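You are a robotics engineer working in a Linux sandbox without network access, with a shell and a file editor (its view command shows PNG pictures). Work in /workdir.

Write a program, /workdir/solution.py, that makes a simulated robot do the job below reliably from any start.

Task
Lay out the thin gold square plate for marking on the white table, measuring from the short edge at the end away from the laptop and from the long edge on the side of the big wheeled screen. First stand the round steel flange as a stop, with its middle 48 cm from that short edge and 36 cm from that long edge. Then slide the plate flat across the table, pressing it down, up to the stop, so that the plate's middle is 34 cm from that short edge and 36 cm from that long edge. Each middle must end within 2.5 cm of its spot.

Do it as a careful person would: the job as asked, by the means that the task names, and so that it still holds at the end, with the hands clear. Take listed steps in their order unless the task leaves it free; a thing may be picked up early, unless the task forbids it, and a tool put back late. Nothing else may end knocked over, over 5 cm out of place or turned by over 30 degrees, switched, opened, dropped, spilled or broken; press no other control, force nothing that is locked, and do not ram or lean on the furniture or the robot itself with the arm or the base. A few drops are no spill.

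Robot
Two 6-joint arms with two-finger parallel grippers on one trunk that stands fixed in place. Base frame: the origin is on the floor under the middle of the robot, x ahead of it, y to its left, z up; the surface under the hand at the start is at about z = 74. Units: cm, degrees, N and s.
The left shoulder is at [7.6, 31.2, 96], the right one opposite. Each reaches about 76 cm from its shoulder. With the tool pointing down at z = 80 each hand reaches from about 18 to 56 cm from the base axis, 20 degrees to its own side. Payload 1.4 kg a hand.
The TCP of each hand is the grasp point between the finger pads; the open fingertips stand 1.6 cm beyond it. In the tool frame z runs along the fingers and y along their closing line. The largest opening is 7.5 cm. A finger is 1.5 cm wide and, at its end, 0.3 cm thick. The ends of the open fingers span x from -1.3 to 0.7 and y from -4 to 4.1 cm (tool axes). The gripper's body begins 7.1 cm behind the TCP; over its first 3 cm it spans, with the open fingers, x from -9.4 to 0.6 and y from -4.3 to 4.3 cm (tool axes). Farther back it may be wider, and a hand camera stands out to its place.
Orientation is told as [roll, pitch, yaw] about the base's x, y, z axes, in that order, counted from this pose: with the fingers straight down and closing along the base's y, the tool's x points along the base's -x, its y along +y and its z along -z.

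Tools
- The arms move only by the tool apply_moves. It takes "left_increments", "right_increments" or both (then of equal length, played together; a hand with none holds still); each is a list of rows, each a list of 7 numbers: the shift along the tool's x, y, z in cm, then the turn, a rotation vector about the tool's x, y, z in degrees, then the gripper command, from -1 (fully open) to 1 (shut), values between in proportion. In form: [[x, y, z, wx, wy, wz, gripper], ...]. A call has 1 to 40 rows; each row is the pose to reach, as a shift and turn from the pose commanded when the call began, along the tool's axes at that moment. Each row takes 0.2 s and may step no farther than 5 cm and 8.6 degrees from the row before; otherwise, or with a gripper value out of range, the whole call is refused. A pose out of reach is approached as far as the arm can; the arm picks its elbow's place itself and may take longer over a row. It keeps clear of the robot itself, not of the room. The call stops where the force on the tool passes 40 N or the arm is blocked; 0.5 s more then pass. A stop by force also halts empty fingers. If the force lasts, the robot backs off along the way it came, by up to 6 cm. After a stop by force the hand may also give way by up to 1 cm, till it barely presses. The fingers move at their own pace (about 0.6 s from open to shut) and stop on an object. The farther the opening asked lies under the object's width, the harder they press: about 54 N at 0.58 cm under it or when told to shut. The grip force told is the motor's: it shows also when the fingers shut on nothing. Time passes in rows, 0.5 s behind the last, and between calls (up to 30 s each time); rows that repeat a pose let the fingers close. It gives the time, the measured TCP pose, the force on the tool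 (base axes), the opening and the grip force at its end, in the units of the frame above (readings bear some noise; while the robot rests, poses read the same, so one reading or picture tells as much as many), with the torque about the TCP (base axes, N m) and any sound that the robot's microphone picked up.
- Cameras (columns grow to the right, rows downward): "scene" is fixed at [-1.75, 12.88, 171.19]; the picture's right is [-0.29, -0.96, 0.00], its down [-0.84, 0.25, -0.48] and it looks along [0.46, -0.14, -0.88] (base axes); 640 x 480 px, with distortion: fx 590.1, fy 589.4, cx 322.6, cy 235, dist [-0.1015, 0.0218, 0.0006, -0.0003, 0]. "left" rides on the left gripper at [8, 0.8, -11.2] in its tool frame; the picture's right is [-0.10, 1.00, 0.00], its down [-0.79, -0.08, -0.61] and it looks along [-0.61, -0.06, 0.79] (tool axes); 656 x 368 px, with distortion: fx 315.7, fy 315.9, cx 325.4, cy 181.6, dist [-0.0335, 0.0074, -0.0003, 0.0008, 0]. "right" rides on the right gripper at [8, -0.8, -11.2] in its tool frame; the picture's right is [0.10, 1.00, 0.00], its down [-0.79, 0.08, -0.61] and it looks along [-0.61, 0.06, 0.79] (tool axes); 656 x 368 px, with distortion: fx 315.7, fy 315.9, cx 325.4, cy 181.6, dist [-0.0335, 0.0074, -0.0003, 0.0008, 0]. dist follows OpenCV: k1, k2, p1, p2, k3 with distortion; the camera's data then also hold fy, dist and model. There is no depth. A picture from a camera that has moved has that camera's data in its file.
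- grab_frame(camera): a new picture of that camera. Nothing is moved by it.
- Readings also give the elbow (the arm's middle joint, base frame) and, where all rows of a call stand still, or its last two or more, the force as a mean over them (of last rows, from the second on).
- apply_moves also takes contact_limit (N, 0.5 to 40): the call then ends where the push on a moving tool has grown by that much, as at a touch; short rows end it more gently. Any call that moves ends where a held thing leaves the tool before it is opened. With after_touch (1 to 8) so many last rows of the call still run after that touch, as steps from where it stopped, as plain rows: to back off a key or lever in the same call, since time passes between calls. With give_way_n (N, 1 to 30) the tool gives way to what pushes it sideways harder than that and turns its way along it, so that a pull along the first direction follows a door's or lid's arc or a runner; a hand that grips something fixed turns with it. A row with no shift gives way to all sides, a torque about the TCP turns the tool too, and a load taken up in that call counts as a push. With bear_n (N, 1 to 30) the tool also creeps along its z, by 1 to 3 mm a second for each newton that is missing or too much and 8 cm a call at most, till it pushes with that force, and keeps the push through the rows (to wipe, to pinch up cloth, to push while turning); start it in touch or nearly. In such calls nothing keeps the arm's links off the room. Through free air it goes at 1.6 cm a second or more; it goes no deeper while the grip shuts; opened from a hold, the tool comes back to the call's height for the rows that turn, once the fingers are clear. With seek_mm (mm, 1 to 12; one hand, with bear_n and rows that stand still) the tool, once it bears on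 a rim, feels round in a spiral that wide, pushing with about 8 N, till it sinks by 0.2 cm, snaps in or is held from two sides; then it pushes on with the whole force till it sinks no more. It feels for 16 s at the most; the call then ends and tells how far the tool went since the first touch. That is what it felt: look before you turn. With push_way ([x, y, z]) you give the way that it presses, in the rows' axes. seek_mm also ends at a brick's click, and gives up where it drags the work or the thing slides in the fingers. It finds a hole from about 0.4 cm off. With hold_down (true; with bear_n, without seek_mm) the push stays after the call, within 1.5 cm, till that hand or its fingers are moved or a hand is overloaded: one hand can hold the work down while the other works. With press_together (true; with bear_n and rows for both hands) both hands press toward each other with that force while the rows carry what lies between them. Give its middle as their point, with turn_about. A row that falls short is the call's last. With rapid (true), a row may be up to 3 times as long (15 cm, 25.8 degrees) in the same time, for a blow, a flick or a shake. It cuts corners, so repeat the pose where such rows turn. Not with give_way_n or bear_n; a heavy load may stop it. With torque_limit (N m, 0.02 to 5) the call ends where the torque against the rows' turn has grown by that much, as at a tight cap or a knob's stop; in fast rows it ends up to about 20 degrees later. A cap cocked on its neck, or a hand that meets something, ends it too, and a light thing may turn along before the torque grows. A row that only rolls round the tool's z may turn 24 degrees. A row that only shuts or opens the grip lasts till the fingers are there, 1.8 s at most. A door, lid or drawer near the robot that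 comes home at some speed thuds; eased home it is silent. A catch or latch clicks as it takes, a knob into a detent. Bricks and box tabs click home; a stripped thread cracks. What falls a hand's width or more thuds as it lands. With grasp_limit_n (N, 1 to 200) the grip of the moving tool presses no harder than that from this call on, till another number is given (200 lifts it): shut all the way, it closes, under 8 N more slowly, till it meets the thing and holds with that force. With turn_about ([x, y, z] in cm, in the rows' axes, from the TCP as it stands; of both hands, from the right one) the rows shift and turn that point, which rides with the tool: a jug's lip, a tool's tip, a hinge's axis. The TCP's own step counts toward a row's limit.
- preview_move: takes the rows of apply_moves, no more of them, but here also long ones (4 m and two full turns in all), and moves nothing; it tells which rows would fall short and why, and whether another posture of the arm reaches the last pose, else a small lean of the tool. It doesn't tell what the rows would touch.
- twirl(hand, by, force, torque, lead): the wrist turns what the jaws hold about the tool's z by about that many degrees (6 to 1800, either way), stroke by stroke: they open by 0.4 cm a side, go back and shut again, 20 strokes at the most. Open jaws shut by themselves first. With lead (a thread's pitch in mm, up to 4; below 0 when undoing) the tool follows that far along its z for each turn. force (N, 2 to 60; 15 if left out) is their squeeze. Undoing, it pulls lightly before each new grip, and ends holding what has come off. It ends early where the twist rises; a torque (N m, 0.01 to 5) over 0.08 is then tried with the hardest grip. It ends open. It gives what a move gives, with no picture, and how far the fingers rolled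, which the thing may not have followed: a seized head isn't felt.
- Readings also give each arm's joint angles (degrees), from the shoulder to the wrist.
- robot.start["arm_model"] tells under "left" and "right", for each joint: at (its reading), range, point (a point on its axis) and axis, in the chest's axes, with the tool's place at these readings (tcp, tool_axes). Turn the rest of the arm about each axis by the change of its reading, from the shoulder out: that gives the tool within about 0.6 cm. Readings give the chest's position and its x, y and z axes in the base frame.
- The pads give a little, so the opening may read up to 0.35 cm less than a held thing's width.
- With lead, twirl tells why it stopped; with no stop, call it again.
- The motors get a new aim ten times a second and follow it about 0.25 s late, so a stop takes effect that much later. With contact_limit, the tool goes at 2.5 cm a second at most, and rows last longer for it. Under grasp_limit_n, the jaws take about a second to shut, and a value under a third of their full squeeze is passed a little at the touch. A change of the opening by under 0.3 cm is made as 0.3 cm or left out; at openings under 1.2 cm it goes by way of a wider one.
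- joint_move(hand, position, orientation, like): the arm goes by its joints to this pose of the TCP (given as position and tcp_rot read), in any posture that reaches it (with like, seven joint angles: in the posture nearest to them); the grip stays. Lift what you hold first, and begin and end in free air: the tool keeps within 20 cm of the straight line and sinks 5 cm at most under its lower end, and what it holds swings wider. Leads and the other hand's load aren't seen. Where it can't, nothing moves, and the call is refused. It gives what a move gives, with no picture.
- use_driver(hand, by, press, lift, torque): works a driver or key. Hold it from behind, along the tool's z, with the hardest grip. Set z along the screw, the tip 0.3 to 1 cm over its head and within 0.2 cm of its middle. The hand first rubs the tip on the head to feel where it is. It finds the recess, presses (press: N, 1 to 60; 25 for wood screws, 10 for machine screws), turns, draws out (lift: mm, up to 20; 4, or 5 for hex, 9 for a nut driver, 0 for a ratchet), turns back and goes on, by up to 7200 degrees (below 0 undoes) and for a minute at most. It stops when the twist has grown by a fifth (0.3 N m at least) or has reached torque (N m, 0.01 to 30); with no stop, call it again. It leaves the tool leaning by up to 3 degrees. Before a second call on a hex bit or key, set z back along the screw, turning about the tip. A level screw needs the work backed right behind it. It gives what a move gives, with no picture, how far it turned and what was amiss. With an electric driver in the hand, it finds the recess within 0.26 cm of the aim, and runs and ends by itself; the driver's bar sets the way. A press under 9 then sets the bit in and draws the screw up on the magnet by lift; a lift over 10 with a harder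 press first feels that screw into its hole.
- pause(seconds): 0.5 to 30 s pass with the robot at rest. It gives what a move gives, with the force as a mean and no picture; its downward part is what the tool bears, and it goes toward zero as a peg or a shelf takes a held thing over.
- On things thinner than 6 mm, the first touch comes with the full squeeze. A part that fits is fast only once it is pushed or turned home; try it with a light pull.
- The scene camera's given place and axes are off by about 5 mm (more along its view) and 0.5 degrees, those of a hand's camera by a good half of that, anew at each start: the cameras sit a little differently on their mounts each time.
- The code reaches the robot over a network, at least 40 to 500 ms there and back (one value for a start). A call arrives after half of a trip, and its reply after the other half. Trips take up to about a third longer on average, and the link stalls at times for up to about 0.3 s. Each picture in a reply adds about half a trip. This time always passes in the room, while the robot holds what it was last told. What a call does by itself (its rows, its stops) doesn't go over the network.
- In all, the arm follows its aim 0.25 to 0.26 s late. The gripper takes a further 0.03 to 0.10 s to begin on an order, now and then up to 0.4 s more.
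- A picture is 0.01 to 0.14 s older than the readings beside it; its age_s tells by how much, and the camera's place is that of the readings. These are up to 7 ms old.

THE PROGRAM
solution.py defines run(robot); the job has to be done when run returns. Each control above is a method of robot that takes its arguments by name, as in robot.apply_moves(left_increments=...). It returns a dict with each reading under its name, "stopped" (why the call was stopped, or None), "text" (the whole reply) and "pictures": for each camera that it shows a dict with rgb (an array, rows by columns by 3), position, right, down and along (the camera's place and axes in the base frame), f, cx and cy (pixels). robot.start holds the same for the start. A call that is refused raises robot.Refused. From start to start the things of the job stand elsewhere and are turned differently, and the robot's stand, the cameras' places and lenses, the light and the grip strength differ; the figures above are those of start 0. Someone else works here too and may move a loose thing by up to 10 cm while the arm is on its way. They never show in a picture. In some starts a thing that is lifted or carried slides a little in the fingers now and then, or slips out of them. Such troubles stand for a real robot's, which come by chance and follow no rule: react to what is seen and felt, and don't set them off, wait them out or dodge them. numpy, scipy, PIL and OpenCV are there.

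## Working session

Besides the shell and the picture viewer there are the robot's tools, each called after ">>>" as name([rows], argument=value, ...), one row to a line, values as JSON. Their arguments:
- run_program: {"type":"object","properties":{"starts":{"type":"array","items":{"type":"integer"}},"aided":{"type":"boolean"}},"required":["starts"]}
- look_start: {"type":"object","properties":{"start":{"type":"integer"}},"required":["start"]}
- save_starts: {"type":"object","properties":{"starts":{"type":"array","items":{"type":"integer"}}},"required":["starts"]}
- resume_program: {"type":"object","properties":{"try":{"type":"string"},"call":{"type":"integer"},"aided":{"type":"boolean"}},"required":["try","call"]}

Start 0 reads:
time: 0.0
left_position: [25.55, 47.2, 99.01]
left_tcp_rot: [0.6, 0.1, 0.3]
left_wrist_force: [-0.1, -0.1, -1.0]
left_wrist_torque: [0.0, -0.01, -0.01]
left_finger_gap: 7.5
left_gripper_force: 0.1
left_joint angles: [-35.4, 4.7, 0.0, 97.4, 77.6, 90.6, -35.1]
left_elbow: [9.4, 32.4, 122.3]
right_position: [25.59, -9.29, 100.79]
right_tcp_rot: [0.3, 0.1, 0.1]
right_wrist_force: [-0.2, -0.2, -0.4]
right_wrist_torque: [-0.05, 0.0, 0.0]
right_finger_gap: 7.5
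right_gripper_force: 0.1
right_joint angles: [40.7, 10.0, 0.0, 87.3, 82.5, 89.7, 40.5]
right_elbow: [11.01, -25.71, 122.0]
chest position: [-0.01, 0.0, 96.0]
chest axes: [[1.0, 0.0, 0.0], [0.0, 1.0, 0.0], [0.0, 0.0, 1.0]]
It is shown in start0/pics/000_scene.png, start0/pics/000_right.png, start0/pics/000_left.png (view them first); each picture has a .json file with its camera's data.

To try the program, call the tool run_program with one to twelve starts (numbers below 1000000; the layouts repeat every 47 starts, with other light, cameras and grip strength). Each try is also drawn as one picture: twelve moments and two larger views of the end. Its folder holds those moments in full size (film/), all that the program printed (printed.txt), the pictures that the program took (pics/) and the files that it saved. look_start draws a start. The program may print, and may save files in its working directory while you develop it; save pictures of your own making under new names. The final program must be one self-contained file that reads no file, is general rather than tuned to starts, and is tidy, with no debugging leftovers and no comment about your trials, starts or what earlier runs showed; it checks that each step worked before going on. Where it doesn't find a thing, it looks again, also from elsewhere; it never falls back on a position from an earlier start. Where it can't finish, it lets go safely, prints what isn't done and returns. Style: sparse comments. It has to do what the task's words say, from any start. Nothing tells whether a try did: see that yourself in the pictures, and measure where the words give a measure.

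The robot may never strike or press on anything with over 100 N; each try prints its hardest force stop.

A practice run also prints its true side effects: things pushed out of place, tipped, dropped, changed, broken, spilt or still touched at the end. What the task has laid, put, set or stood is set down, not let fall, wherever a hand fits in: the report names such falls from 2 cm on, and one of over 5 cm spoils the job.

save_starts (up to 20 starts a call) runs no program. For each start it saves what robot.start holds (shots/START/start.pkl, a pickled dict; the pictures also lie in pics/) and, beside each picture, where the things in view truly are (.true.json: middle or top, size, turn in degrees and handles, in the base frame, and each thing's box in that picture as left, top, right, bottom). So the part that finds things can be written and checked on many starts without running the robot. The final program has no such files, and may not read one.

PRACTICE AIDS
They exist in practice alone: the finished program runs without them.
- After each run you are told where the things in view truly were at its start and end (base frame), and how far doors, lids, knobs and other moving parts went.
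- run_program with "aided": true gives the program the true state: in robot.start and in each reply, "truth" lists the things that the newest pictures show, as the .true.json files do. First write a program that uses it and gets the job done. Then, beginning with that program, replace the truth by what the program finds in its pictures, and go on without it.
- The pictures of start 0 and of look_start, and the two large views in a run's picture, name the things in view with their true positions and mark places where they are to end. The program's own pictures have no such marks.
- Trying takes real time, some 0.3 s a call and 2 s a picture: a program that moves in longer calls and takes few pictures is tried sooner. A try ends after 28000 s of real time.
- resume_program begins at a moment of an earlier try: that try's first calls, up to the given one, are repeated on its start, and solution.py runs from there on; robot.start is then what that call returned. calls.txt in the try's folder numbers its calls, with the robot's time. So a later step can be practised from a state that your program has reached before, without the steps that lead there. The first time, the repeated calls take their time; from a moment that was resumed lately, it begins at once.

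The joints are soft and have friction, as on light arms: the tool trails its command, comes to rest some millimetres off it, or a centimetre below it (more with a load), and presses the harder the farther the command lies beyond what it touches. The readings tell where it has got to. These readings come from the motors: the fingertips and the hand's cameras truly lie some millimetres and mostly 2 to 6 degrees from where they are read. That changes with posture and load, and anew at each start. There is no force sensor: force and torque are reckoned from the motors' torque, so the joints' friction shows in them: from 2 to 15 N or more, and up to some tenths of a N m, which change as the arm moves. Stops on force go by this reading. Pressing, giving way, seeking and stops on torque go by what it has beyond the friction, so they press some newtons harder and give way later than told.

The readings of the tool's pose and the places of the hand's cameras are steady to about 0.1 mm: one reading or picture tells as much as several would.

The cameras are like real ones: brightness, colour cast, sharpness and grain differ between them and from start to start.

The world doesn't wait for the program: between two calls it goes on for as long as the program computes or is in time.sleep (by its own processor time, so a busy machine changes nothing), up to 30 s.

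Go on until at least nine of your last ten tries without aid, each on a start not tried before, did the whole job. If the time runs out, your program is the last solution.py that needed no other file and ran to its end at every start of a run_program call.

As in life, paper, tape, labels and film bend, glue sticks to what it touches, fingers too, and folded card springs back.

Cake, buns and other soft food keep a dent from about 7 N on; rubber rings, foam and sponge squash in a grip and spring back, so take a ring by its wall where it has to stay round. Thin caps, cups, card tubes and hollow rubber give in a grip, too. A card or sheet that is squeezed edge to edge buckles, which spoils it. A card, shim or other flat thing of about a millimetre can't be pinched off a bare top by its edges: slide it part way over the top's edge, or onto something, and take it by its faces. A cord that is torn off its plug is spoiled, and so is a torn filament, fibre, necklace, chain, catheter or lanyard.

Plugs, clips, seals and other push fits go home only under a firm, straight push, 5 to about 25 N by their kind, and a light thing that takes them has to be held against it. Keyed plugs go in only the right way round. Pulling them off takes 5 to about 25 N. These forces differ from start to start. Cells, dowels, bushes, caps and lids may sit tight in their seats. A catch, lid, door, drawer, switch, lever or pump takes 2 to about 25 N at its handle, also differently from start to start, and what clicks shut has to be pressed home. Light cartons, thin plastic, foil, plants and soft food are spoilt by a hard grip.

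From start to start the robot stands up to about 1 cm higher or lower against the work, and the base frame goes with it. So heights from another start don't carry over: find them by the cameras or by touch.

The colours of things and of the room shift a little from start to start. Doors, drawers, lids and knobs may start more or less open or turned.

```bash
cd /workdir; ls -laR . | head -50; cat start0/pics/*.json; nproc; python3 -c "import cv2, numpy, scipy; print(cv2.__version__, numpy.__version__, scipy.__version__)"
```

```text
.:
total 16
drwxr-xr-x  4 agent agent 4096 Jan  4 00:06 .
drwxr-xr-x 22 root  root  4096 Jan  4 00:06 ..
drwxr-xr-x  2 agent agent 4096 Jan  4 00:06 pics
drwxr-xr-x  3 agent agent 4096 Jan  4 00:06 start0

./pics:
total 8
drwxr-xr-x 2 agent agent 4096 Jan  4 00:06 .
drwxr-xr-x 4 agent agent 4096 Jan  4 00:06 ..

./start0:
total 12
drwxr-xr-x 3 agent agent 4096 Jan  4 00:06 .
drwxr-xr-x 4 agent agent 4096 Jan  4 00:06 ..
drwxr-xr-x 2 agent agent 4096 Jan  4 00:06 pics

./start0/pics:
total 884
drwxr-xr-x 2 agent agent   4096 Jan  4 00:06 .
drwxr-xr-x 3 agent agent   4096 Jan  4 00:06 ..
-rw-r--r-- 1 agent agent    274 Jan  1  1970 000_left.json
-rw-r--r-- 1 agent agent 229932 Jan  1  1970 000_left.png
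-rw-r--r-- 1 agent agent    276 Jan  1  1970 000_right.json
-rw-r--r-- 1 agent agent 308837 Jan  1  1970 000_right.png
-rw-r--r-- 1 agent agent    273 Jan  1  1970 000_scene.json
-rw-r--r-- 1 agent agent 338682 Jan  1  1970 000_scene.png
{"position": [17.49, 47.89, 110.18], "right": [0.0939, 0.9955, 0.0097], "down": [0.7884, -0.0803, 0.6099], "along": [0.608, -0.0496, -0.7924], "f": 315.7, "cx": 325.4, "cy": 181.6, "fy": 315.9, "dist": [-0.0335, 0.0074, -0.0003, 0.0008, 0], "model": "radial", "age_s": 0.11}{"position": [17.73, -10.02, 111.95], "right": [-0.0982, 0.9951, 0.0032], "down": [0.7877, 0.0758, 0.6114], "along": [0.6082, 0.0625, -0.7913], "f": 315.7, "cx": 325.4, "cy": 181.6, "fy": 315.9, "dist": [-0.0335, 0.0074, -0.0003, 0.0008, 0], "model": "radial", "age_s": 0.108}{"position": [-1.75, 12.88, 171.19], "right": [-0.2857, -0.9583, 0.0], "down": [-0.84, 0.2505, -0.4814], "along": [0.4613, -0.1375, -0.8765], "f": 590.1, "cx": 322.6, "cy": 235.0, "fy": 589.4, "dist": [-0.1015, 0.0218, 0.0006, -0.0003, 0], "model": "radial", "age_s": 0.08}2
4.12.0 2.3.5 1.16.1
```

View /workdir/start0/pics/000_scene.png

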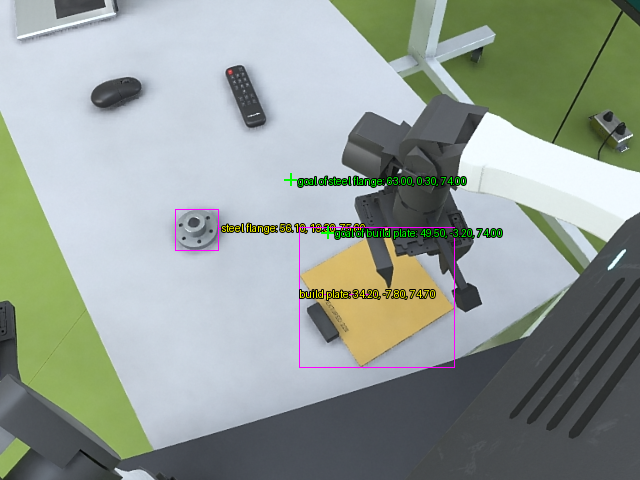

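View /workdir/start0/pics/000_right.png

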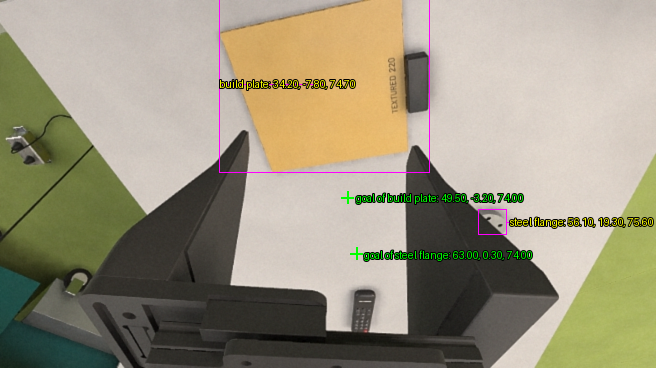

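View /workdir/start0/pics/000_left.png

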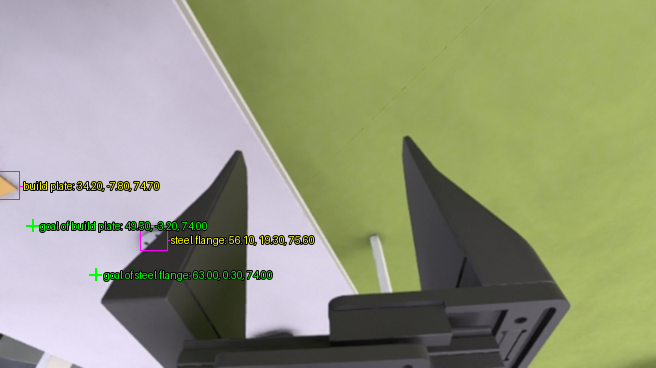

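>>> save_starts(starts=[0,1,2,3,4,5,6,7,8,9,10,11,12,13,14,15,16,17,18,19])

```text
shots/0: start.pkl, pics/000_scene.true.json, pics/000_right.true.json, pics/000_left.true.json
shots/1: start.pkl, pics/000_scene.true.json, pics/000_right.true.json, pics/000_left.true.json
shots/2: start.pkl, pics/000_scene.true.json, pics/000_right.true.json, pics/000_left.true.json
shots/3: start.pkl, pics/000_scene.true.json, pics/000_right.true.json, pics/000_left.true.json
shots/4: start.pkl, pics/000_scene.true.json, pics/000_right.true.json, pics/000_left.true.json
shots/5: start.pkl, pics/000_scene.true.json, pics/000_right.true.json, pics/000_left.true.json
shots/6: start.pkl, pics/000_scene.true.json, pics/000_right.true.json, pics/000_left.true.json
shots/7: start.pkl, pics/000_scene.true.json, pics/000_right.true.json, pics/000_left.true.json
shots/8: start.pkl, pics/000_scene.true.json, pics/000_right.true.json, pics/000_left.true.json
shots/9: start.pkl, pics/000_scene.true.json, pics/000_right.true.json, pics/000_left.true.json
shots/10: start.pkl, pics/000_scene.true.json, pics/000_right.true.json, pics/000_left.true.json
shots/11: start.pkl, pics/000_scene.true.json, pics/000_right.true.json, pics/000_left.true.json
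shots/12: start.pkl, pics/000_scene.true.json, pics/000_right.true.json, pics/000_left.true.json
shots/13: start.pkl, pics/000_scene.true.json, pics/000_right.true.json, pics/000_left.true.json
shots/14: start.pkl, pics/000_scene.true.json, pics/000_right.true.json, pics/000_left.true.json
shots/15: start.pkl, pics/000_scene.true.json, pics/000_right.true.json, pics/000_left.true.json
shots/16: start.pkl, pics/000_scene.true.json, pics/000_right.true.json, pics/000_left.true.json
shots/17: start.pkl, pics/000_scene.true.json, pics/000_right.true.json, pics/000_left.true.json
shots/18: start.pkl, pics/000_scene.true.json, pics/000_right.true.json, pics/000_left.true.json
shots/19: start.pkl, pics/000_scene.true.json, pics/000_right.true.json, pics/000_left.true.json
```

>>> look_start(start=1)

```text
time: 0.0
left_position: [35.07, 28.02, 97.74]
left_tcp_rot: [0.3, 0.0, 0.0]
left_wrist_force: [-0.5, 0.9, -0.4]
left_wrist_torque: [0.01, -0.01, 0.0]
left_finger_gap: 7.51
left_gripper_force: 0.1
left_joint angles: [3.5, 13.9, 0.0, 89.6, 76.6, 90.3, 3.5]
left_elbow: [14.31, 29.49, 121.6]
right_position: [26.73, -5.21, 98.34]
right_tcp_rot: [0.4, 0.1, 0.2]
right_wrist_force: [0.5, -0.2, -0.9]
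right_wrist_torque: [-0.02, -0.03, -0.02]
right_finger_gap: 7.51
right_gripper_force: 0.0
right_joint angles: [44.5, 17.6, 0.0, 83.4, 78.8, 89.7, 44.3]
right_elbow: [13.1, -23.02, 121.19]
chest position: [-0.0, -0.02, 95.99]
chest axes: [[1.0, 0.0005, 0.0], [-0.0005, 1.0, 0.0], [0.0, 0.0, 1.0]]
pictures: runs/002_start1/pics/000_scene.png, runs/002_start1/pics/000_right.png, runs/002_start1/pics/000_left.png
```

```bash
cd /workdir; cat shots/0/pics/*.true.json; echo; ls shots/0/pics; python3 -c "
import pickle
d=pickle.load(open('shots/0/start.pkl','rb'))
for k,v in d.items():
    if k=='pictures':
        for c,p in v.items(): print(c,{a:(b if a!='rgb' else b.shape) for a,b in p.items()})
    else: print(k,v)
"
cat > mont.py <<'E'
import sys,cv2,numpy as np
def mont(files,out,cols=4,scale=1.0):
    ims=[cv2.imread(f) if isinstance(f,str) else f for f in files]
    ims=[cv2.resize(i,None,fx=scale,fy=scale,interpolation=cv2.INTER_AREA) for i in ims]
    h=max(i.shape[0] for i in ims);w=max(i.shape[1] for i in ims)
    rows=(len(ims)+cols-1)//cols
    M=np.zeros((rows*h,cols*w,3),np.uint8)
    for k,i in enumerate(ims):
        M[(k//cols)*h:(k//cols)*h+i.shape[0],(k%cols)*w:(k%cols)*w+i.shape[1]]=i
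        cv2.putText(M,str(k),((k%cols)*w+5,(k//cols)*h+20),0,0.7,(0,0,255),2)
    cv2.imwrite(out,M)
if __name__=='__main__':
    mont(sys.argv[4:],sys.argv[1],int(sys.argv[2]),float(sys.argv[3]))
E
mkdir -p v; python3 mont.py v/m1.png 3 0.9 $(for i in 0 1 2 3 4 5 6 7 8; do echo shots/$i/pics/000_scene.png; done);  python3 mont.py v/m2.png 4 0.75 $(for i in $(seq 9 19); do echo shots/$i/pics/000_scene.png; done)
```

```text
{"time_s": 0.0, "things": [{"name": "steel flange", "centre": [56.1, 19.3, 75.6], "size": [8.0, 8.0, 3.4], "yaw": -59.0, "tilt": 0, "foot_top_z": [73.9, 77.3], "box": [140, 225, 167, 250]}, {"name": "window table", "top": [91.1, 12.1, 74.0], "size": [150.0, 74.0], "yaw": -165.0}, {"name": "build plate", "centre": [34.2, -7.8, 74.7], "size": [20.0, 22.5, 1.6], "yaw": -165.0, "tilt": 0, "foot_top_z": [73.9, 75.5], "box": [-6, 171, 19, 199]}]}{"time_s": 0.0, "things": [{"name": "steel flange", "centre": [56.1, 19.3, 75.6], "size": [8.0, 8.0, 3.4], "yaw": -59.0, "tilt": 0, "foot_top_z": [73.9, 77.3], "box": [478, 209, 506, 234]}, {"name": "window table", "top": [91.1, 12.1, 74.0], "size": [150.0, 74.0], "yaw": -165.0}, {"name": "build plate", "centre": [34.2, -7.8, 74.7], "size": [20.0, 22.5, 1.6], "yaw": -165.0, "tilt": 0, "foot_top_z": [73.9, 75.5], "box": [219, -8, 429, 172]}]}{"time_s": 0.0, "things": [{"name": "steel flange", "centre": [56.1, 19.3, 75.6], "size": [8.0, 8.0, 3.4], "yaw": -59.0, "tilt": 0, "foot_top_z": [73.9, 77.3], "box": [175, 209, 218, 250]}, {"name": "window table", "top": [91.1, 12.1, 74.0], "size": [150.0, 74.0], "yaw": -165.0}, {"name": "build plate", "centre": [34.2, -7.8, 74.7], "size": [20.0, 22.5, 1.6], "yaw": -165.0, "tilt": 0, "foot_top_z": [73.9, 75.5], "box": [299, 227, 454, 367]}]}
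000_left.json
000_left.png
000_left.true.json
000_right.json
000_right.png
000_right.true.json
000_scene.json
000_scene.png
000_scene.true.json
stopped None
text time: 0.0
left_position: [25.55, 47.2, 99.01]
left_tcp_rot: [0.6, 0.1, 0.3]
left_wrist_force: [-0.1, -0.1, -1.0]
left_wrist_torque: [0.0, -0.01, -0.01]
left_finger_gap: 7.5
left_gripper_force: 0.1
left_joint angles: [-35.4, 4.7, 0.0, 97.4, 77.6, 90.6, -35.1]
left_elbow: [9.4, 32.4, 122.3]
right_position: [25.59, -9.29, 100.79]
right_tcp_rot: [0.3, 0.1, 0.1]
right_wrist_force: [-0.2, -0.2, -0.4]
right_wrist_torque: [-0.05, 0.0, 0.0]
right_finger_gap: 7.5
right_gripper_force: 0.1
right_joint angles: [40.7, 10.0, 0.0, 87.3, 82.5, 89.7, 40.5]
right_elbow: [11.01, -25.71, 122.0]
chest position: [-0.01, 0.0, 96.0]
chest axes: [[1.0, 0.0, 0.0], [0.0, 1.0, 0.0], [0.0, 0.0, 1.0]]
time 0.0
left_position [25.55, 47.2, 99.01]
left_tcp_rot [0.6, 0.1, 0.3]
left_wrist_force [-0.1, -0.1, -1.0]
left_wrist_torque [0.0, -0.01, -0.01]
left_finger_gap 7.5
left_gripper_force 0.1
left_joint angles [-35.4, 4.7, 0.0, 97.4, 77.6, 90.6, -35.1]
left_elbow [9.4, 32.4, 122.3]
right_position [25.59, -9.29, 100.79]
right_tcp_rot [0.3, 0.1, 0.1]
right_wrist_force [-0.2, -0.2, -0.4]
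right_wrist_torque [-0.05, 0.0, 0.0]
right_finger_gap 7.5
right_gripper_force 0.1
right_joint angles [40.7, 10.0, 0.0, 87.3, 82.5, 89.7, 40.5]
right_elbow [11.01, -25.71, 122.0]
chest position [-0.01, 0.0, 96.0]
chest axes [[1.0, 0.0, 0.0], [0.0, 1.0, 0.0], [0.0, 0.0, 1.0]]
scene {'position': array([ -1.75,  12.88, 171.19]), 'right': array([-0.2857, -0.9583,  0.    ]), 'down': array([-0.84  ,  0.2505, -0.4814]), 'along': array([ 0.4613, -0.1375, -0.8765]), 'f': 590.1, 'cx': 322.6, 'cy': 235.0, 'fy': 589.4, 'dist': array([-0.1015,  0.0218,  0.0006, -0.0003,  0.    ]), 'model': 'radial', 'age_s': 0.08, 'rgb': (480, 640, 3)}
right {'position': array([ 17.73, -10.02, 111.95]), 'right': array([-0.0982,  0.9951,  0.0032]), 'down': array([0.7877, 0.0758, 0.6114]), 'along': array([ 0.6082,  0.0625, -0.7913]), 'f': 315.7, 'cx': 325.4, 'cy': 181.6, 'fy': 315.9, 'dist': array([-0.0335,  0.0074, -0.0003,  0.0008,  0.    ]), 'model': 'radial', 'age_s': 0.108, 'rgb': (368, 656, 3)}
left {'position': array([ 17.49,  47.89, 110.18]), 'right': array([0.0939, 0.9955, 0.0097]), 'down': array([ 0.7884, -0.0803,  0.6099]), 'along': array([ 0.608 , -0.0496, -0.7924]), 'f': 315.7, 'cx': 325.4, 'cy': 181.6, 'fy': 315.9, 'dist': array([-0.0335,  0.0074, -0.0003,  0.0008,  0.    ]), 'model': 'radial', 'age_s': 0.11, 'rgb': (368, 656, 3)}
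arm_model {'left': {'at': [-35.39, 4.7, 0.0, 97.43, 77.6, 90.58, -35.11], 'range': [[-148.0, 173.0], [-88.0, 118.0], [0.0, 0.0], [2.0, 175.0], [-88.0, 88.0], [2.0, 178.0], [-118.0, 118.0]], 'point': [[6.0, 30.0, -4.09], [7.63, 31.16, 0.0], [7.63, 31.16, 0.0], [9.4, 32.41, 26.31], [29.95, 47.01, 27.03], [33.2, 49.32, 19.65], [29.97, 47.07, 16.1]], 'axis': [[0.0, 0.0, -1.0], [-0.5791, 0.8153, 0.0], [0.0, 0.0, 0.0], [-0.5791, 0.8153, 0.0], [-0.5791, 0.8153, 0.0], [0.8152, 0.5791, 0.0047], [0.002, -0.0109, 0.9999]], 'slides': [False, False, False, False, False, False, False], 'tcp': [25.55, 47.19, 3.01], 'tool_axes': [[-1.0, -0.0049, 0.0019], [-0.0049, 0.9999, 0.0109], [-0.002, 0.0109, -0.9999]]}, 'right': {'at': [40.66, 10.01, 0.0, 87.35, 82.55, 89.74, 40.55], 'range': [[-148.0, 173.0], [-88.0, 118.0], [0.0, 0.0], [2.0, 175.0], [-88.0, 88.0], [2.0, 178.0], [-118.0, 118.0]], 'point': [[6.0, -30.0, -4.09], [7.52, -28.69, 0.0], [7.52, -28.69, 0.0], [11.0, -25.71, 26.0], [30.01, -9.37, 28.81], [33.02, -6.79, 21.42], [30.02, -9.35, 17.88]], 'axis': [[0.0, 0.0, 1.0], [-0.6516, 0.7586, 0.0], [0.0, 0.0, 0.0], [-0.6516, 0.7586, 0.0], [-0.6516, 0.7586, 0.0], [-0.7586, -0.6516, -0.0017], [-0.0016, 0.0045, -1.0]], 'slides': [False, False, False, False, False, False, False], 'tcp': [25.59, -9.3, 4.79], 'tool_axes': [[-1.0, -0.002, 0.0016], [-0.002, 1.0, 0.0045], [-0.0016, 0.0045, -1.0]]}}
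```

View /workdir/v/m1.png

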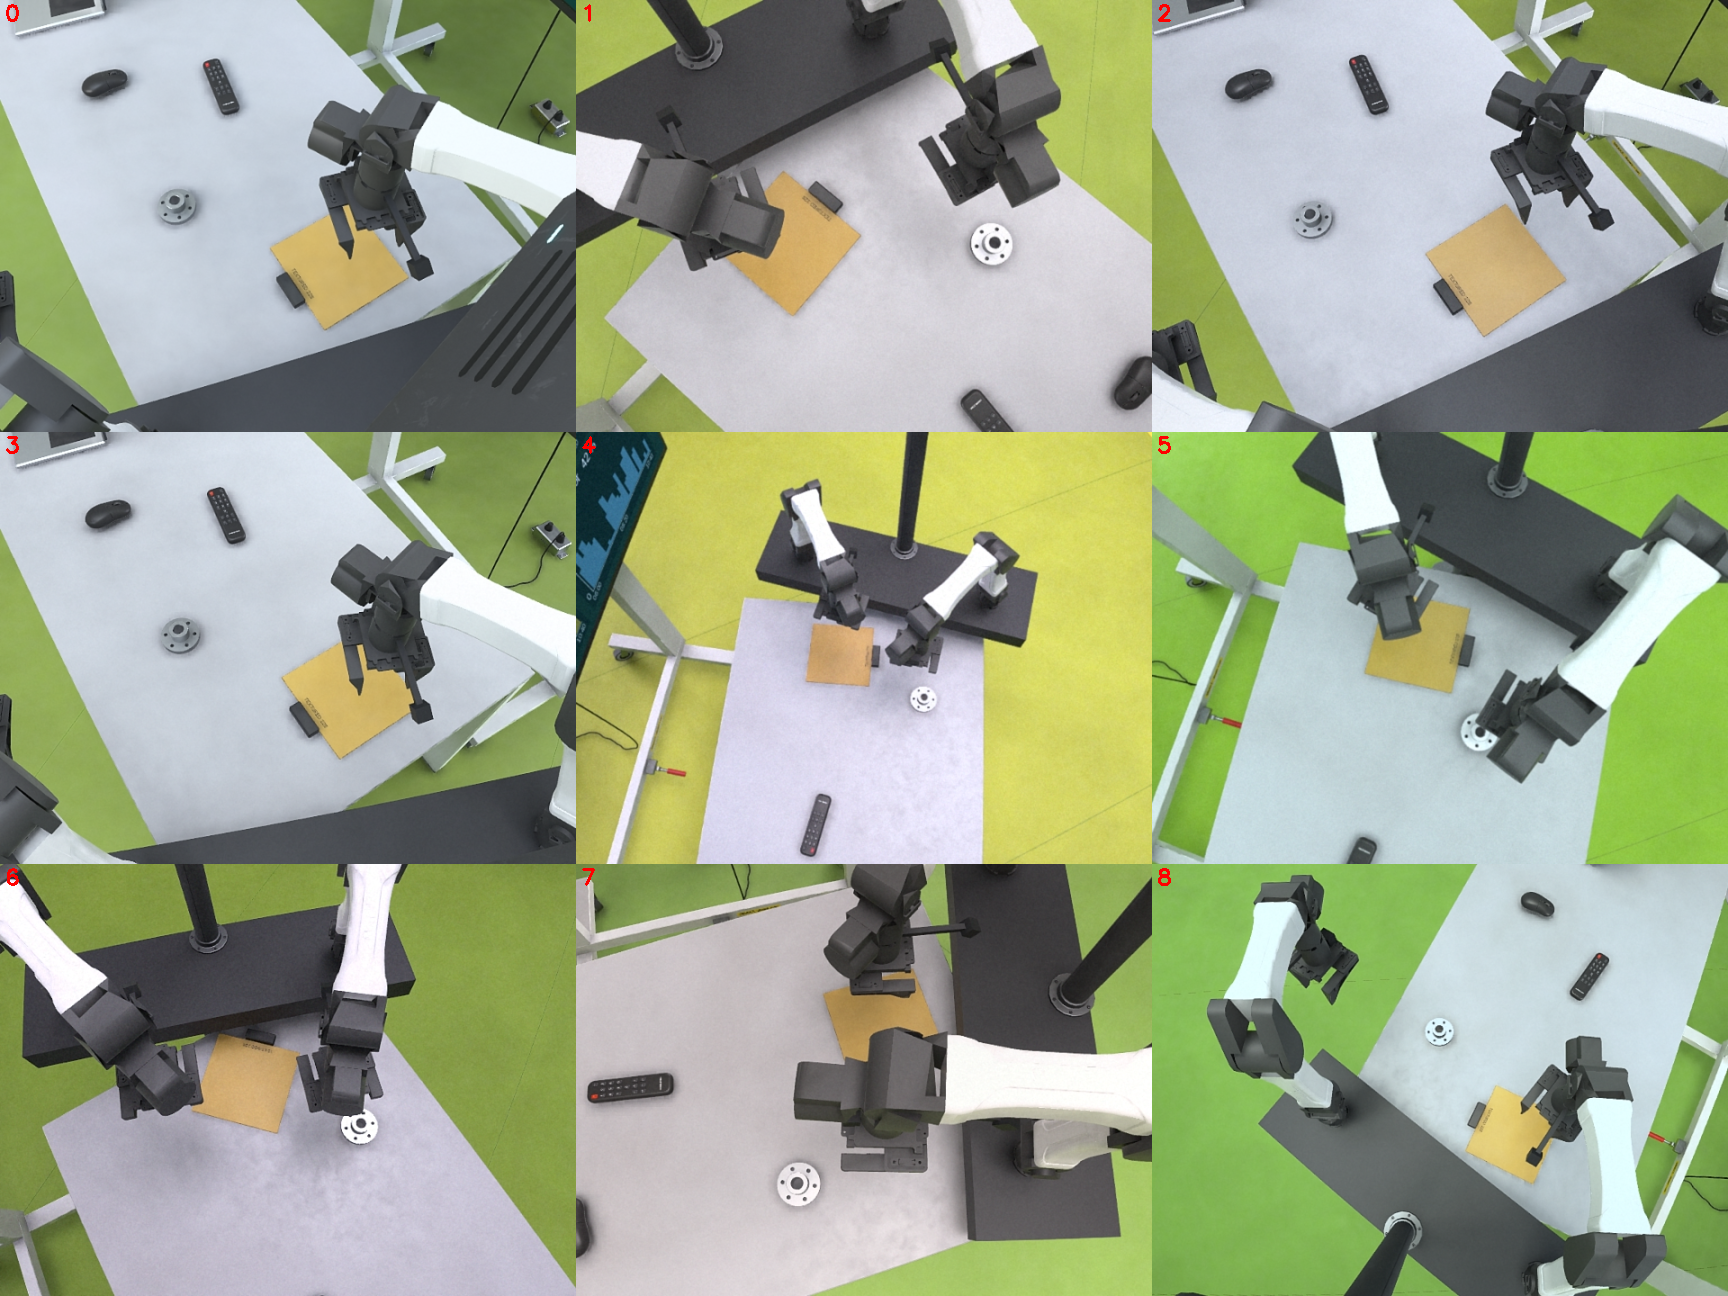

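View /workdir/v/m2.png

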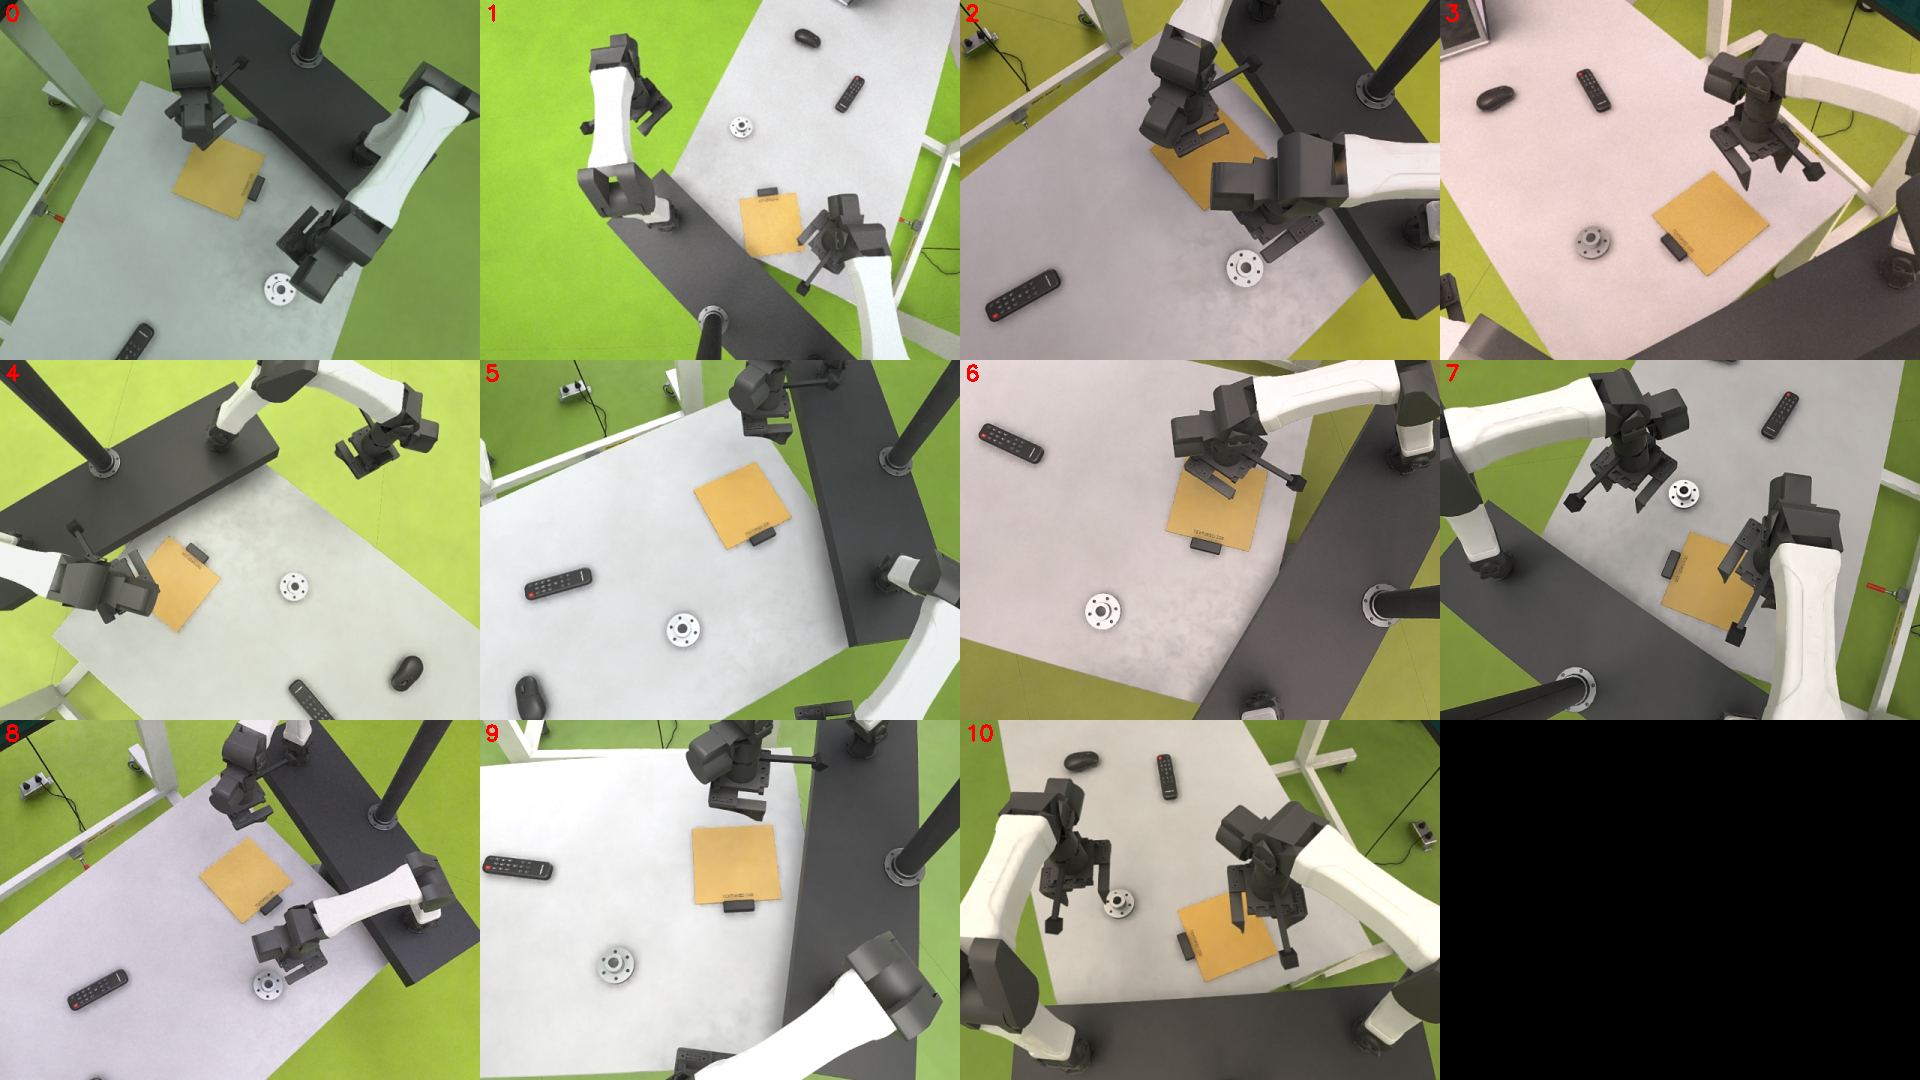

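```bash
cd /workdir; cat > tab.py <<'E'
import pickle,json,glob,numpy as np,os
for s in sorted(int(x) for x in os.listdir('shots')):
    d=pickle.load(open(f'shots/{s}/start.pkl','rb'))
    T={}
    for f in glob.glob(f'shots/{s}/pics/*.true.json'):
        for t in json.load(open(f))['things']: T[t['name']]=t
    tb=T['window table'];a=np.radians(tb['yaw']);u=-np.array([np.cos(a),np.sin(a)]);v=np.array([-u[1],u[0]])
    c=np.array(tb['top'][:2])-tb['size'][0]/2*u-tb['size'][1]/2*v
    def uv(p):p=np.array(p[:2])-c;return np.round([p@u,p@v],1)
    f=T['steel flange'];p=T['build plate']
    sc=d['pictures']['scene']
    print(s,'tab',tb['top'][2],tb['size'],round(np.degrees(np.arctan2(u[1],u[0]))),'cor',c.round(1),'fl',f['centre'][:2],uv(f['centre']),f['size'],'pl',p['centre'][:2],uv(p['centre']),p['size'],(p['yaw']-tb['yaw']+180)%360-180,'gF',(c+48*u+36*v).round(1),'cam',sc['position'].round(),round(sc['f']),'L',np.round(d['left_position']),'R',np.round(d['right_position']),[k for k in T if k not in('steel flange','build plate','window table')])
E
python3 tab.py
```

```text
0 tab 74.0 [150.0, 74.0] 15 cor [ 28.2 -43.1] fl [56.1, 19.3] [43.1 53. ] [8.0, 8.0, 3.4] pl [34.2, -7.8] [14.9 32.5] [20.0, 22.5, 1.6] 0.0 gF [65.3  4.1] cam [ -2.  13. 171.] 590 L [26. 47. 99.] R [ 26.  -9. 101.] []
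1 tab 73.7 [150.0, 74.0] 22 cor [ 30.9 -37.2] fl [51.8, 31.6] [45.1 56. ] [8.0, 8.0, 3.4] pl [32.5, -1.4] [14.9 32.6] [20.0, 22.5, 1.6] 0.0 gF [61.9 14.2] cam [ 49.   6. 169.] 542 L [35. 28. 98.] R [27. -5. 98.] []
2 tab 73.1 [150.0, 74.0] 9 cor [ 22.9 -36.1] fl [57.1, 26.4] [43.5 56.4] [8.0, 8.0, 3.4] pl [32.6, -2.0] [14.9 32.1] [20.0, 22.5, 1.6] 0.0 gF [64.7  7. ] cam [  6.  21. 173.] 590 L [ 24.  49. 101.] R [32. -9. 97.] []
3 tab 74.0 [150.0, 74.0] 23 cor [ 39.1 -41. ] fl [58.8, 25.7] [44.2 53.7] [8.0, 8.0, 3.4] pl [40.0, -5.2] [14.8 32.6] [20.0, 22.5, 1.6] 0.0 gF [69.2 10.9] cam [  2.  13. 172.] 590 L [29. 56. 93.] R [32. -8. 96.] []
4 tab 73.6 [150.0, 74.0] 11 cor [ 23.  -43.8] fl [39.2, 18.2] [27.7 57.8] [8.0, 8.0, 3.4] pl [31.6, -9.5] [15.  32.1] [20.0, 22.5, 1.6] 0.0 gF [63.3  0.7] cam [ 88.  14. 232.] 590 L [31. 13. 95.] R [ 26.  -9. 100.] []Traceback (most recent call last):
  File "/workdir/tab.py", line 7, in <module>
    tb=T['window table'];a=np.radians(tb['yaw']);u=-np.array([np.cos(a),np.sin(a)]);v=np.array([-u[1],u[0]])
       ~^^^^^^^^^^^^^^^^
KeyError: 'window table'
```

```bash
cd /workdir; python3 mont.py v/m1.png 3 0.9 $(for i in 0 1 2 3 4 5 6 7 8 9 10 11; do echo shots/$i/pics/000_right.png; done); python3 mont.py v/m2.png 3 0.9 $(for i in 1 4 5 6 7 9 11 16 17 18 19; do echo shots/$i/pics/000_left.png; done)
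```

```text
(no output)
```

View /workdir/v/m1.png

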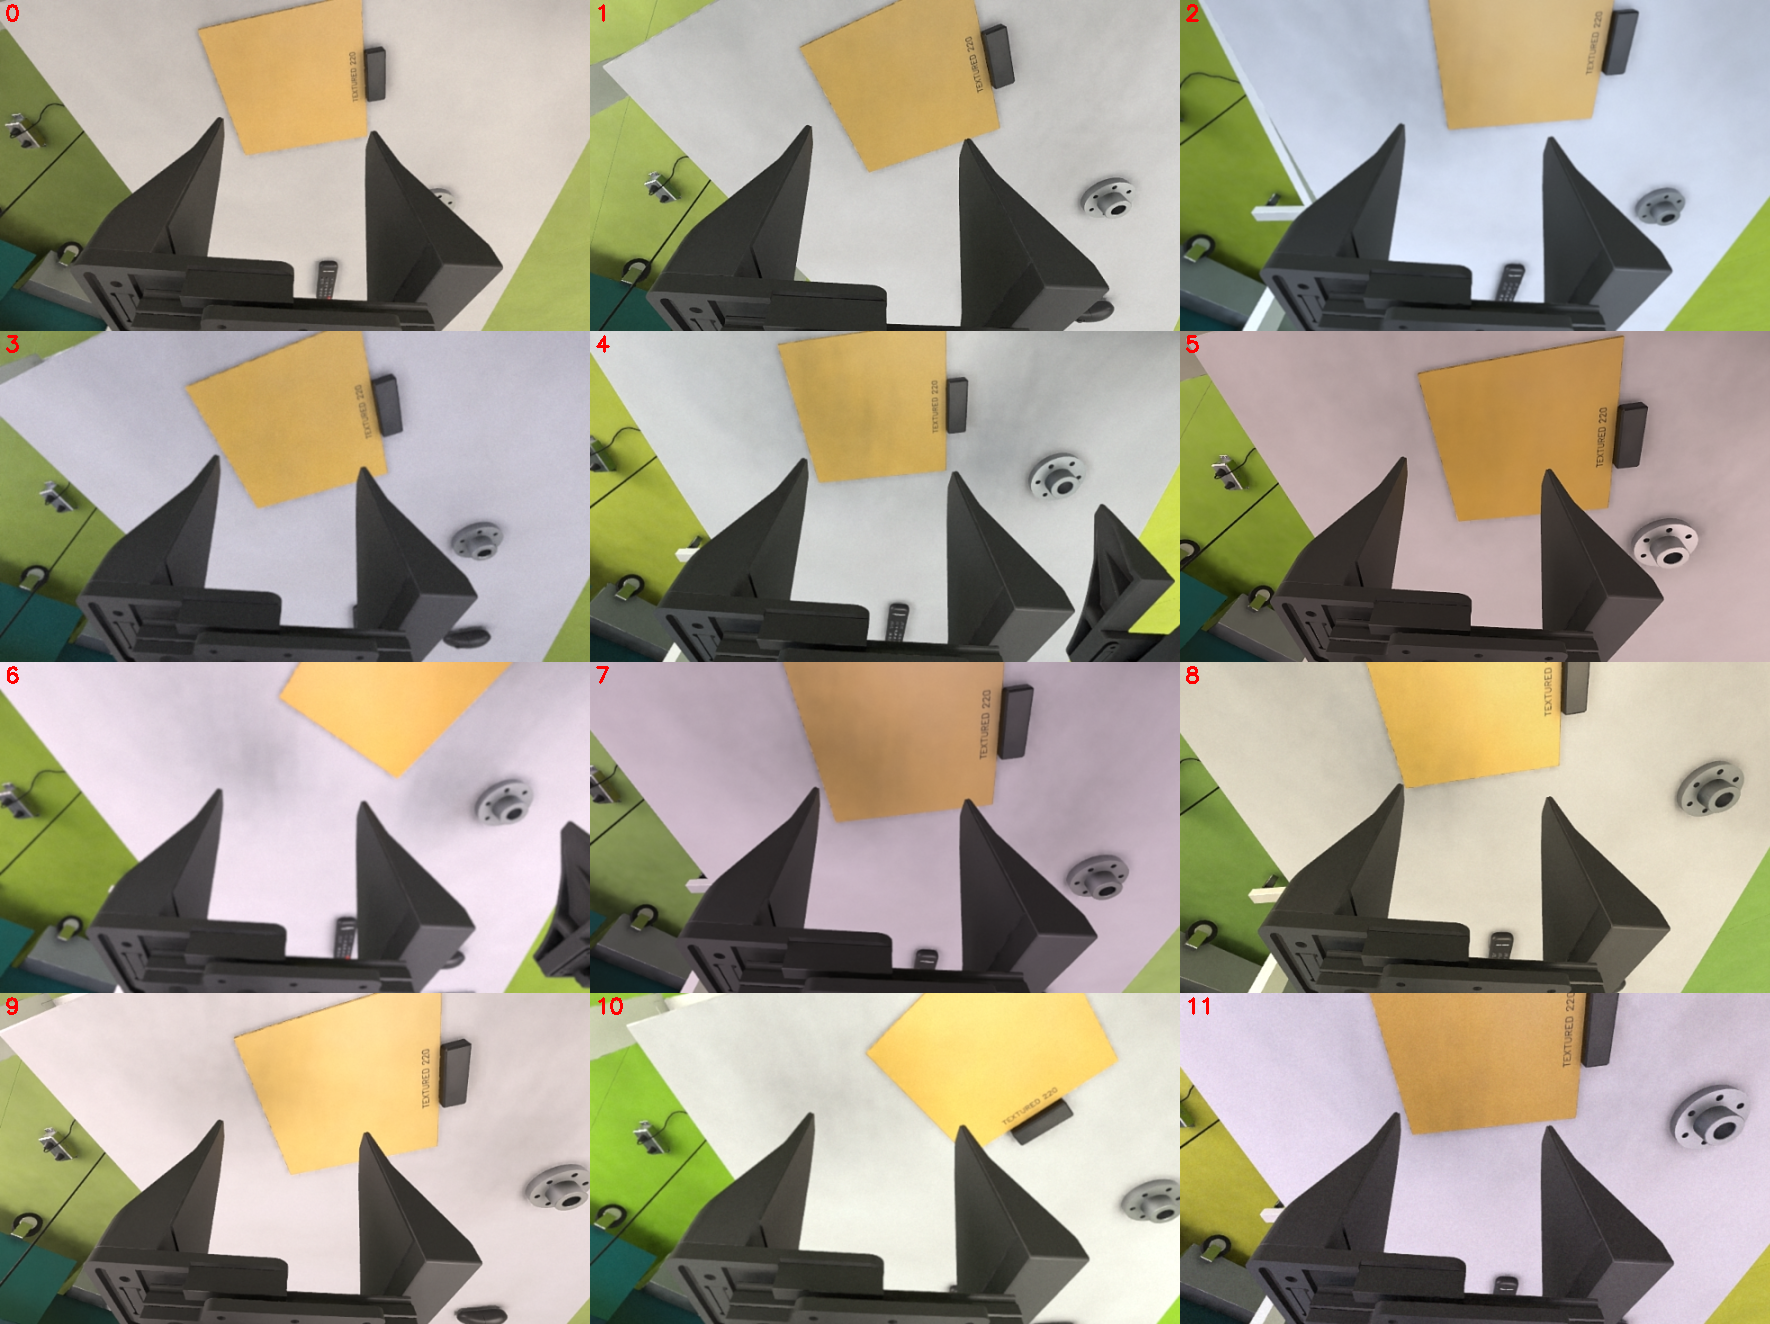

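View /workdir/v/m2.png

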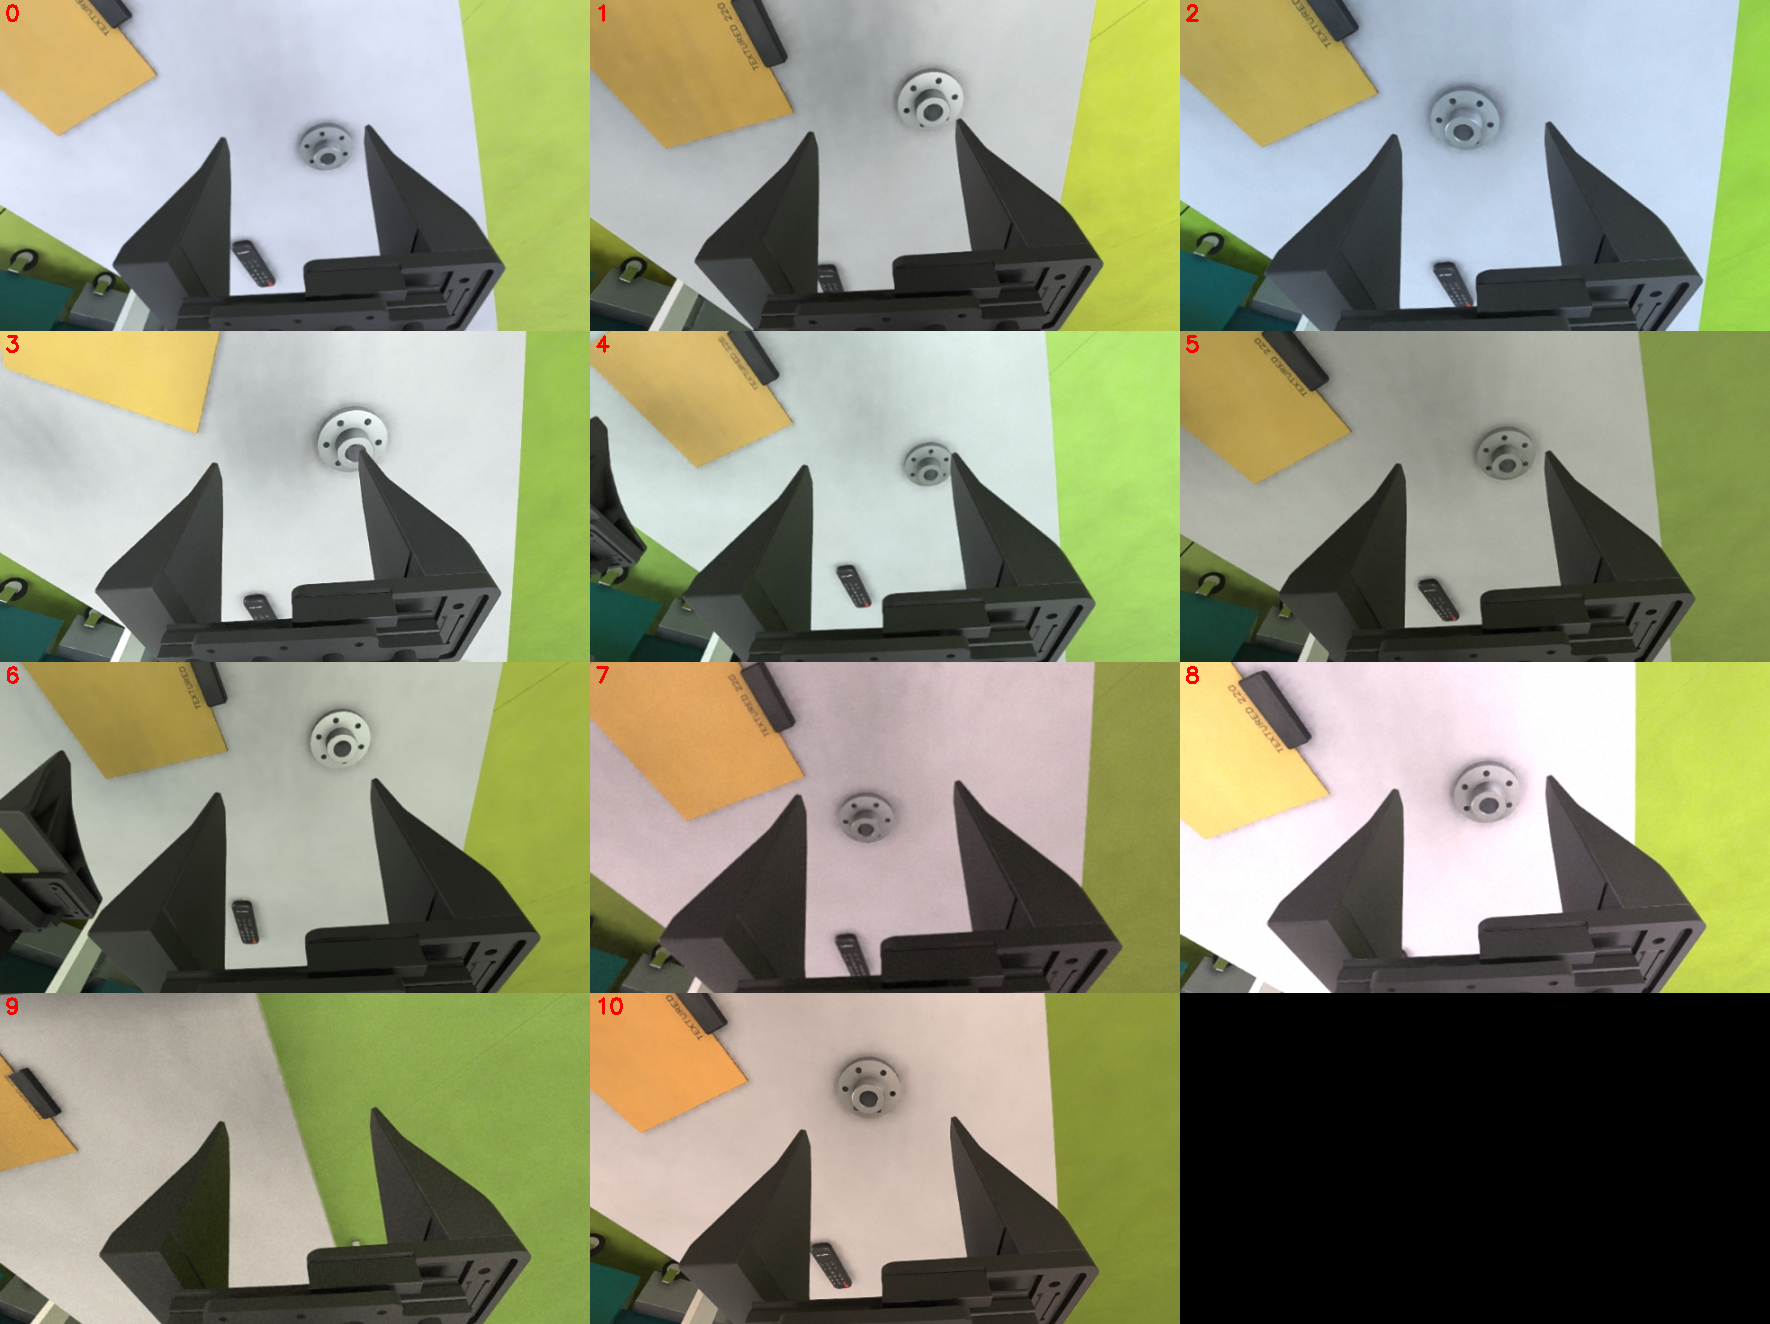

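>>> save_starts(starts=[20,21,22,23,24,25,26,27,28,29,30,31,47,48,49,50,52,53,54,58])

```text
shots/20: start.pkl, pics/000_scene.true.json, pics/000_right.true.json, pics/000_left.true.json
shots/21: start.pkl, pics/000_scene.true.json, pics/000_right.true.json, pics/000_left.true.json
shots/22: start.pkl, pics/000_scene.true.json, pics/000_right.true.json, pics/000_left.true.json
shots/23: start.pkl, pics/000_scene.true.json, pics/000_right.true.json, pics/000_left.true.json
shots/24: start.pkl, pics/000_scene.true.json, pics/000_right.true.json, pics/000_left.true.json
shots/25: start.pkl, pics/000_scene.true.json, pics/000_right.true.json, pics/000_left.true.json
shots/26: start.pkl, pics/000_scene.true.json, pics/000_right.true.json, pics/000_left.true.json
shots/27: start.pkl, pics/000_scene.true.json, pics/000_right.true.json, pics/000_left.true.json
shots/28: start.pkl, pics/000_scene.true.json, pics/000_right.true.json, pics/000_left.true.json
shots/29: start.pkl, pics/000_scene.true.json, pics/000_right.true.json, pics/000_left.true.json
shots/30: start.pkl, pics/000_scene.true.json, pics/000_right.true.json, pics/000_left.true.json
shots/31: start.pkl, pics/000_scene.true.json, pics/000_right.true.json, pics/000_left.true.json
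shots/47: start.pkl, pics/000_scene.true.json, pics/000_right.true.json, pics/000_left.true.json
shots/48: start.pkl, pics/000_scene.true.json, pics/000_right.true.json, pics/000_left.true.json
shots/49: start.pkl, pics/000_scene.true.json, pics/000_right.true.json, pics/000_left.true.json
shots/50: start.pkl, pics/000_scene.true.json, pics/000_right.true.json, pics/000_left.true.json
shots/52: start.pkl, pics/000_scene.true.json, pics/000_right.true.json, pics/000_left.true.json
shots/53: start.pkl, pics/000_scene.true.json, pics/000_right.true.json, pics/000_left.true.json
shots/54: start.pkl, pics/000_scene.true.json, pics/000_right.true.json, pics/000_left.true.json
shots/58: start.pkl, pics/000_scene.true.json, pics/000_right.true.json, pics/000_left.true.json
```

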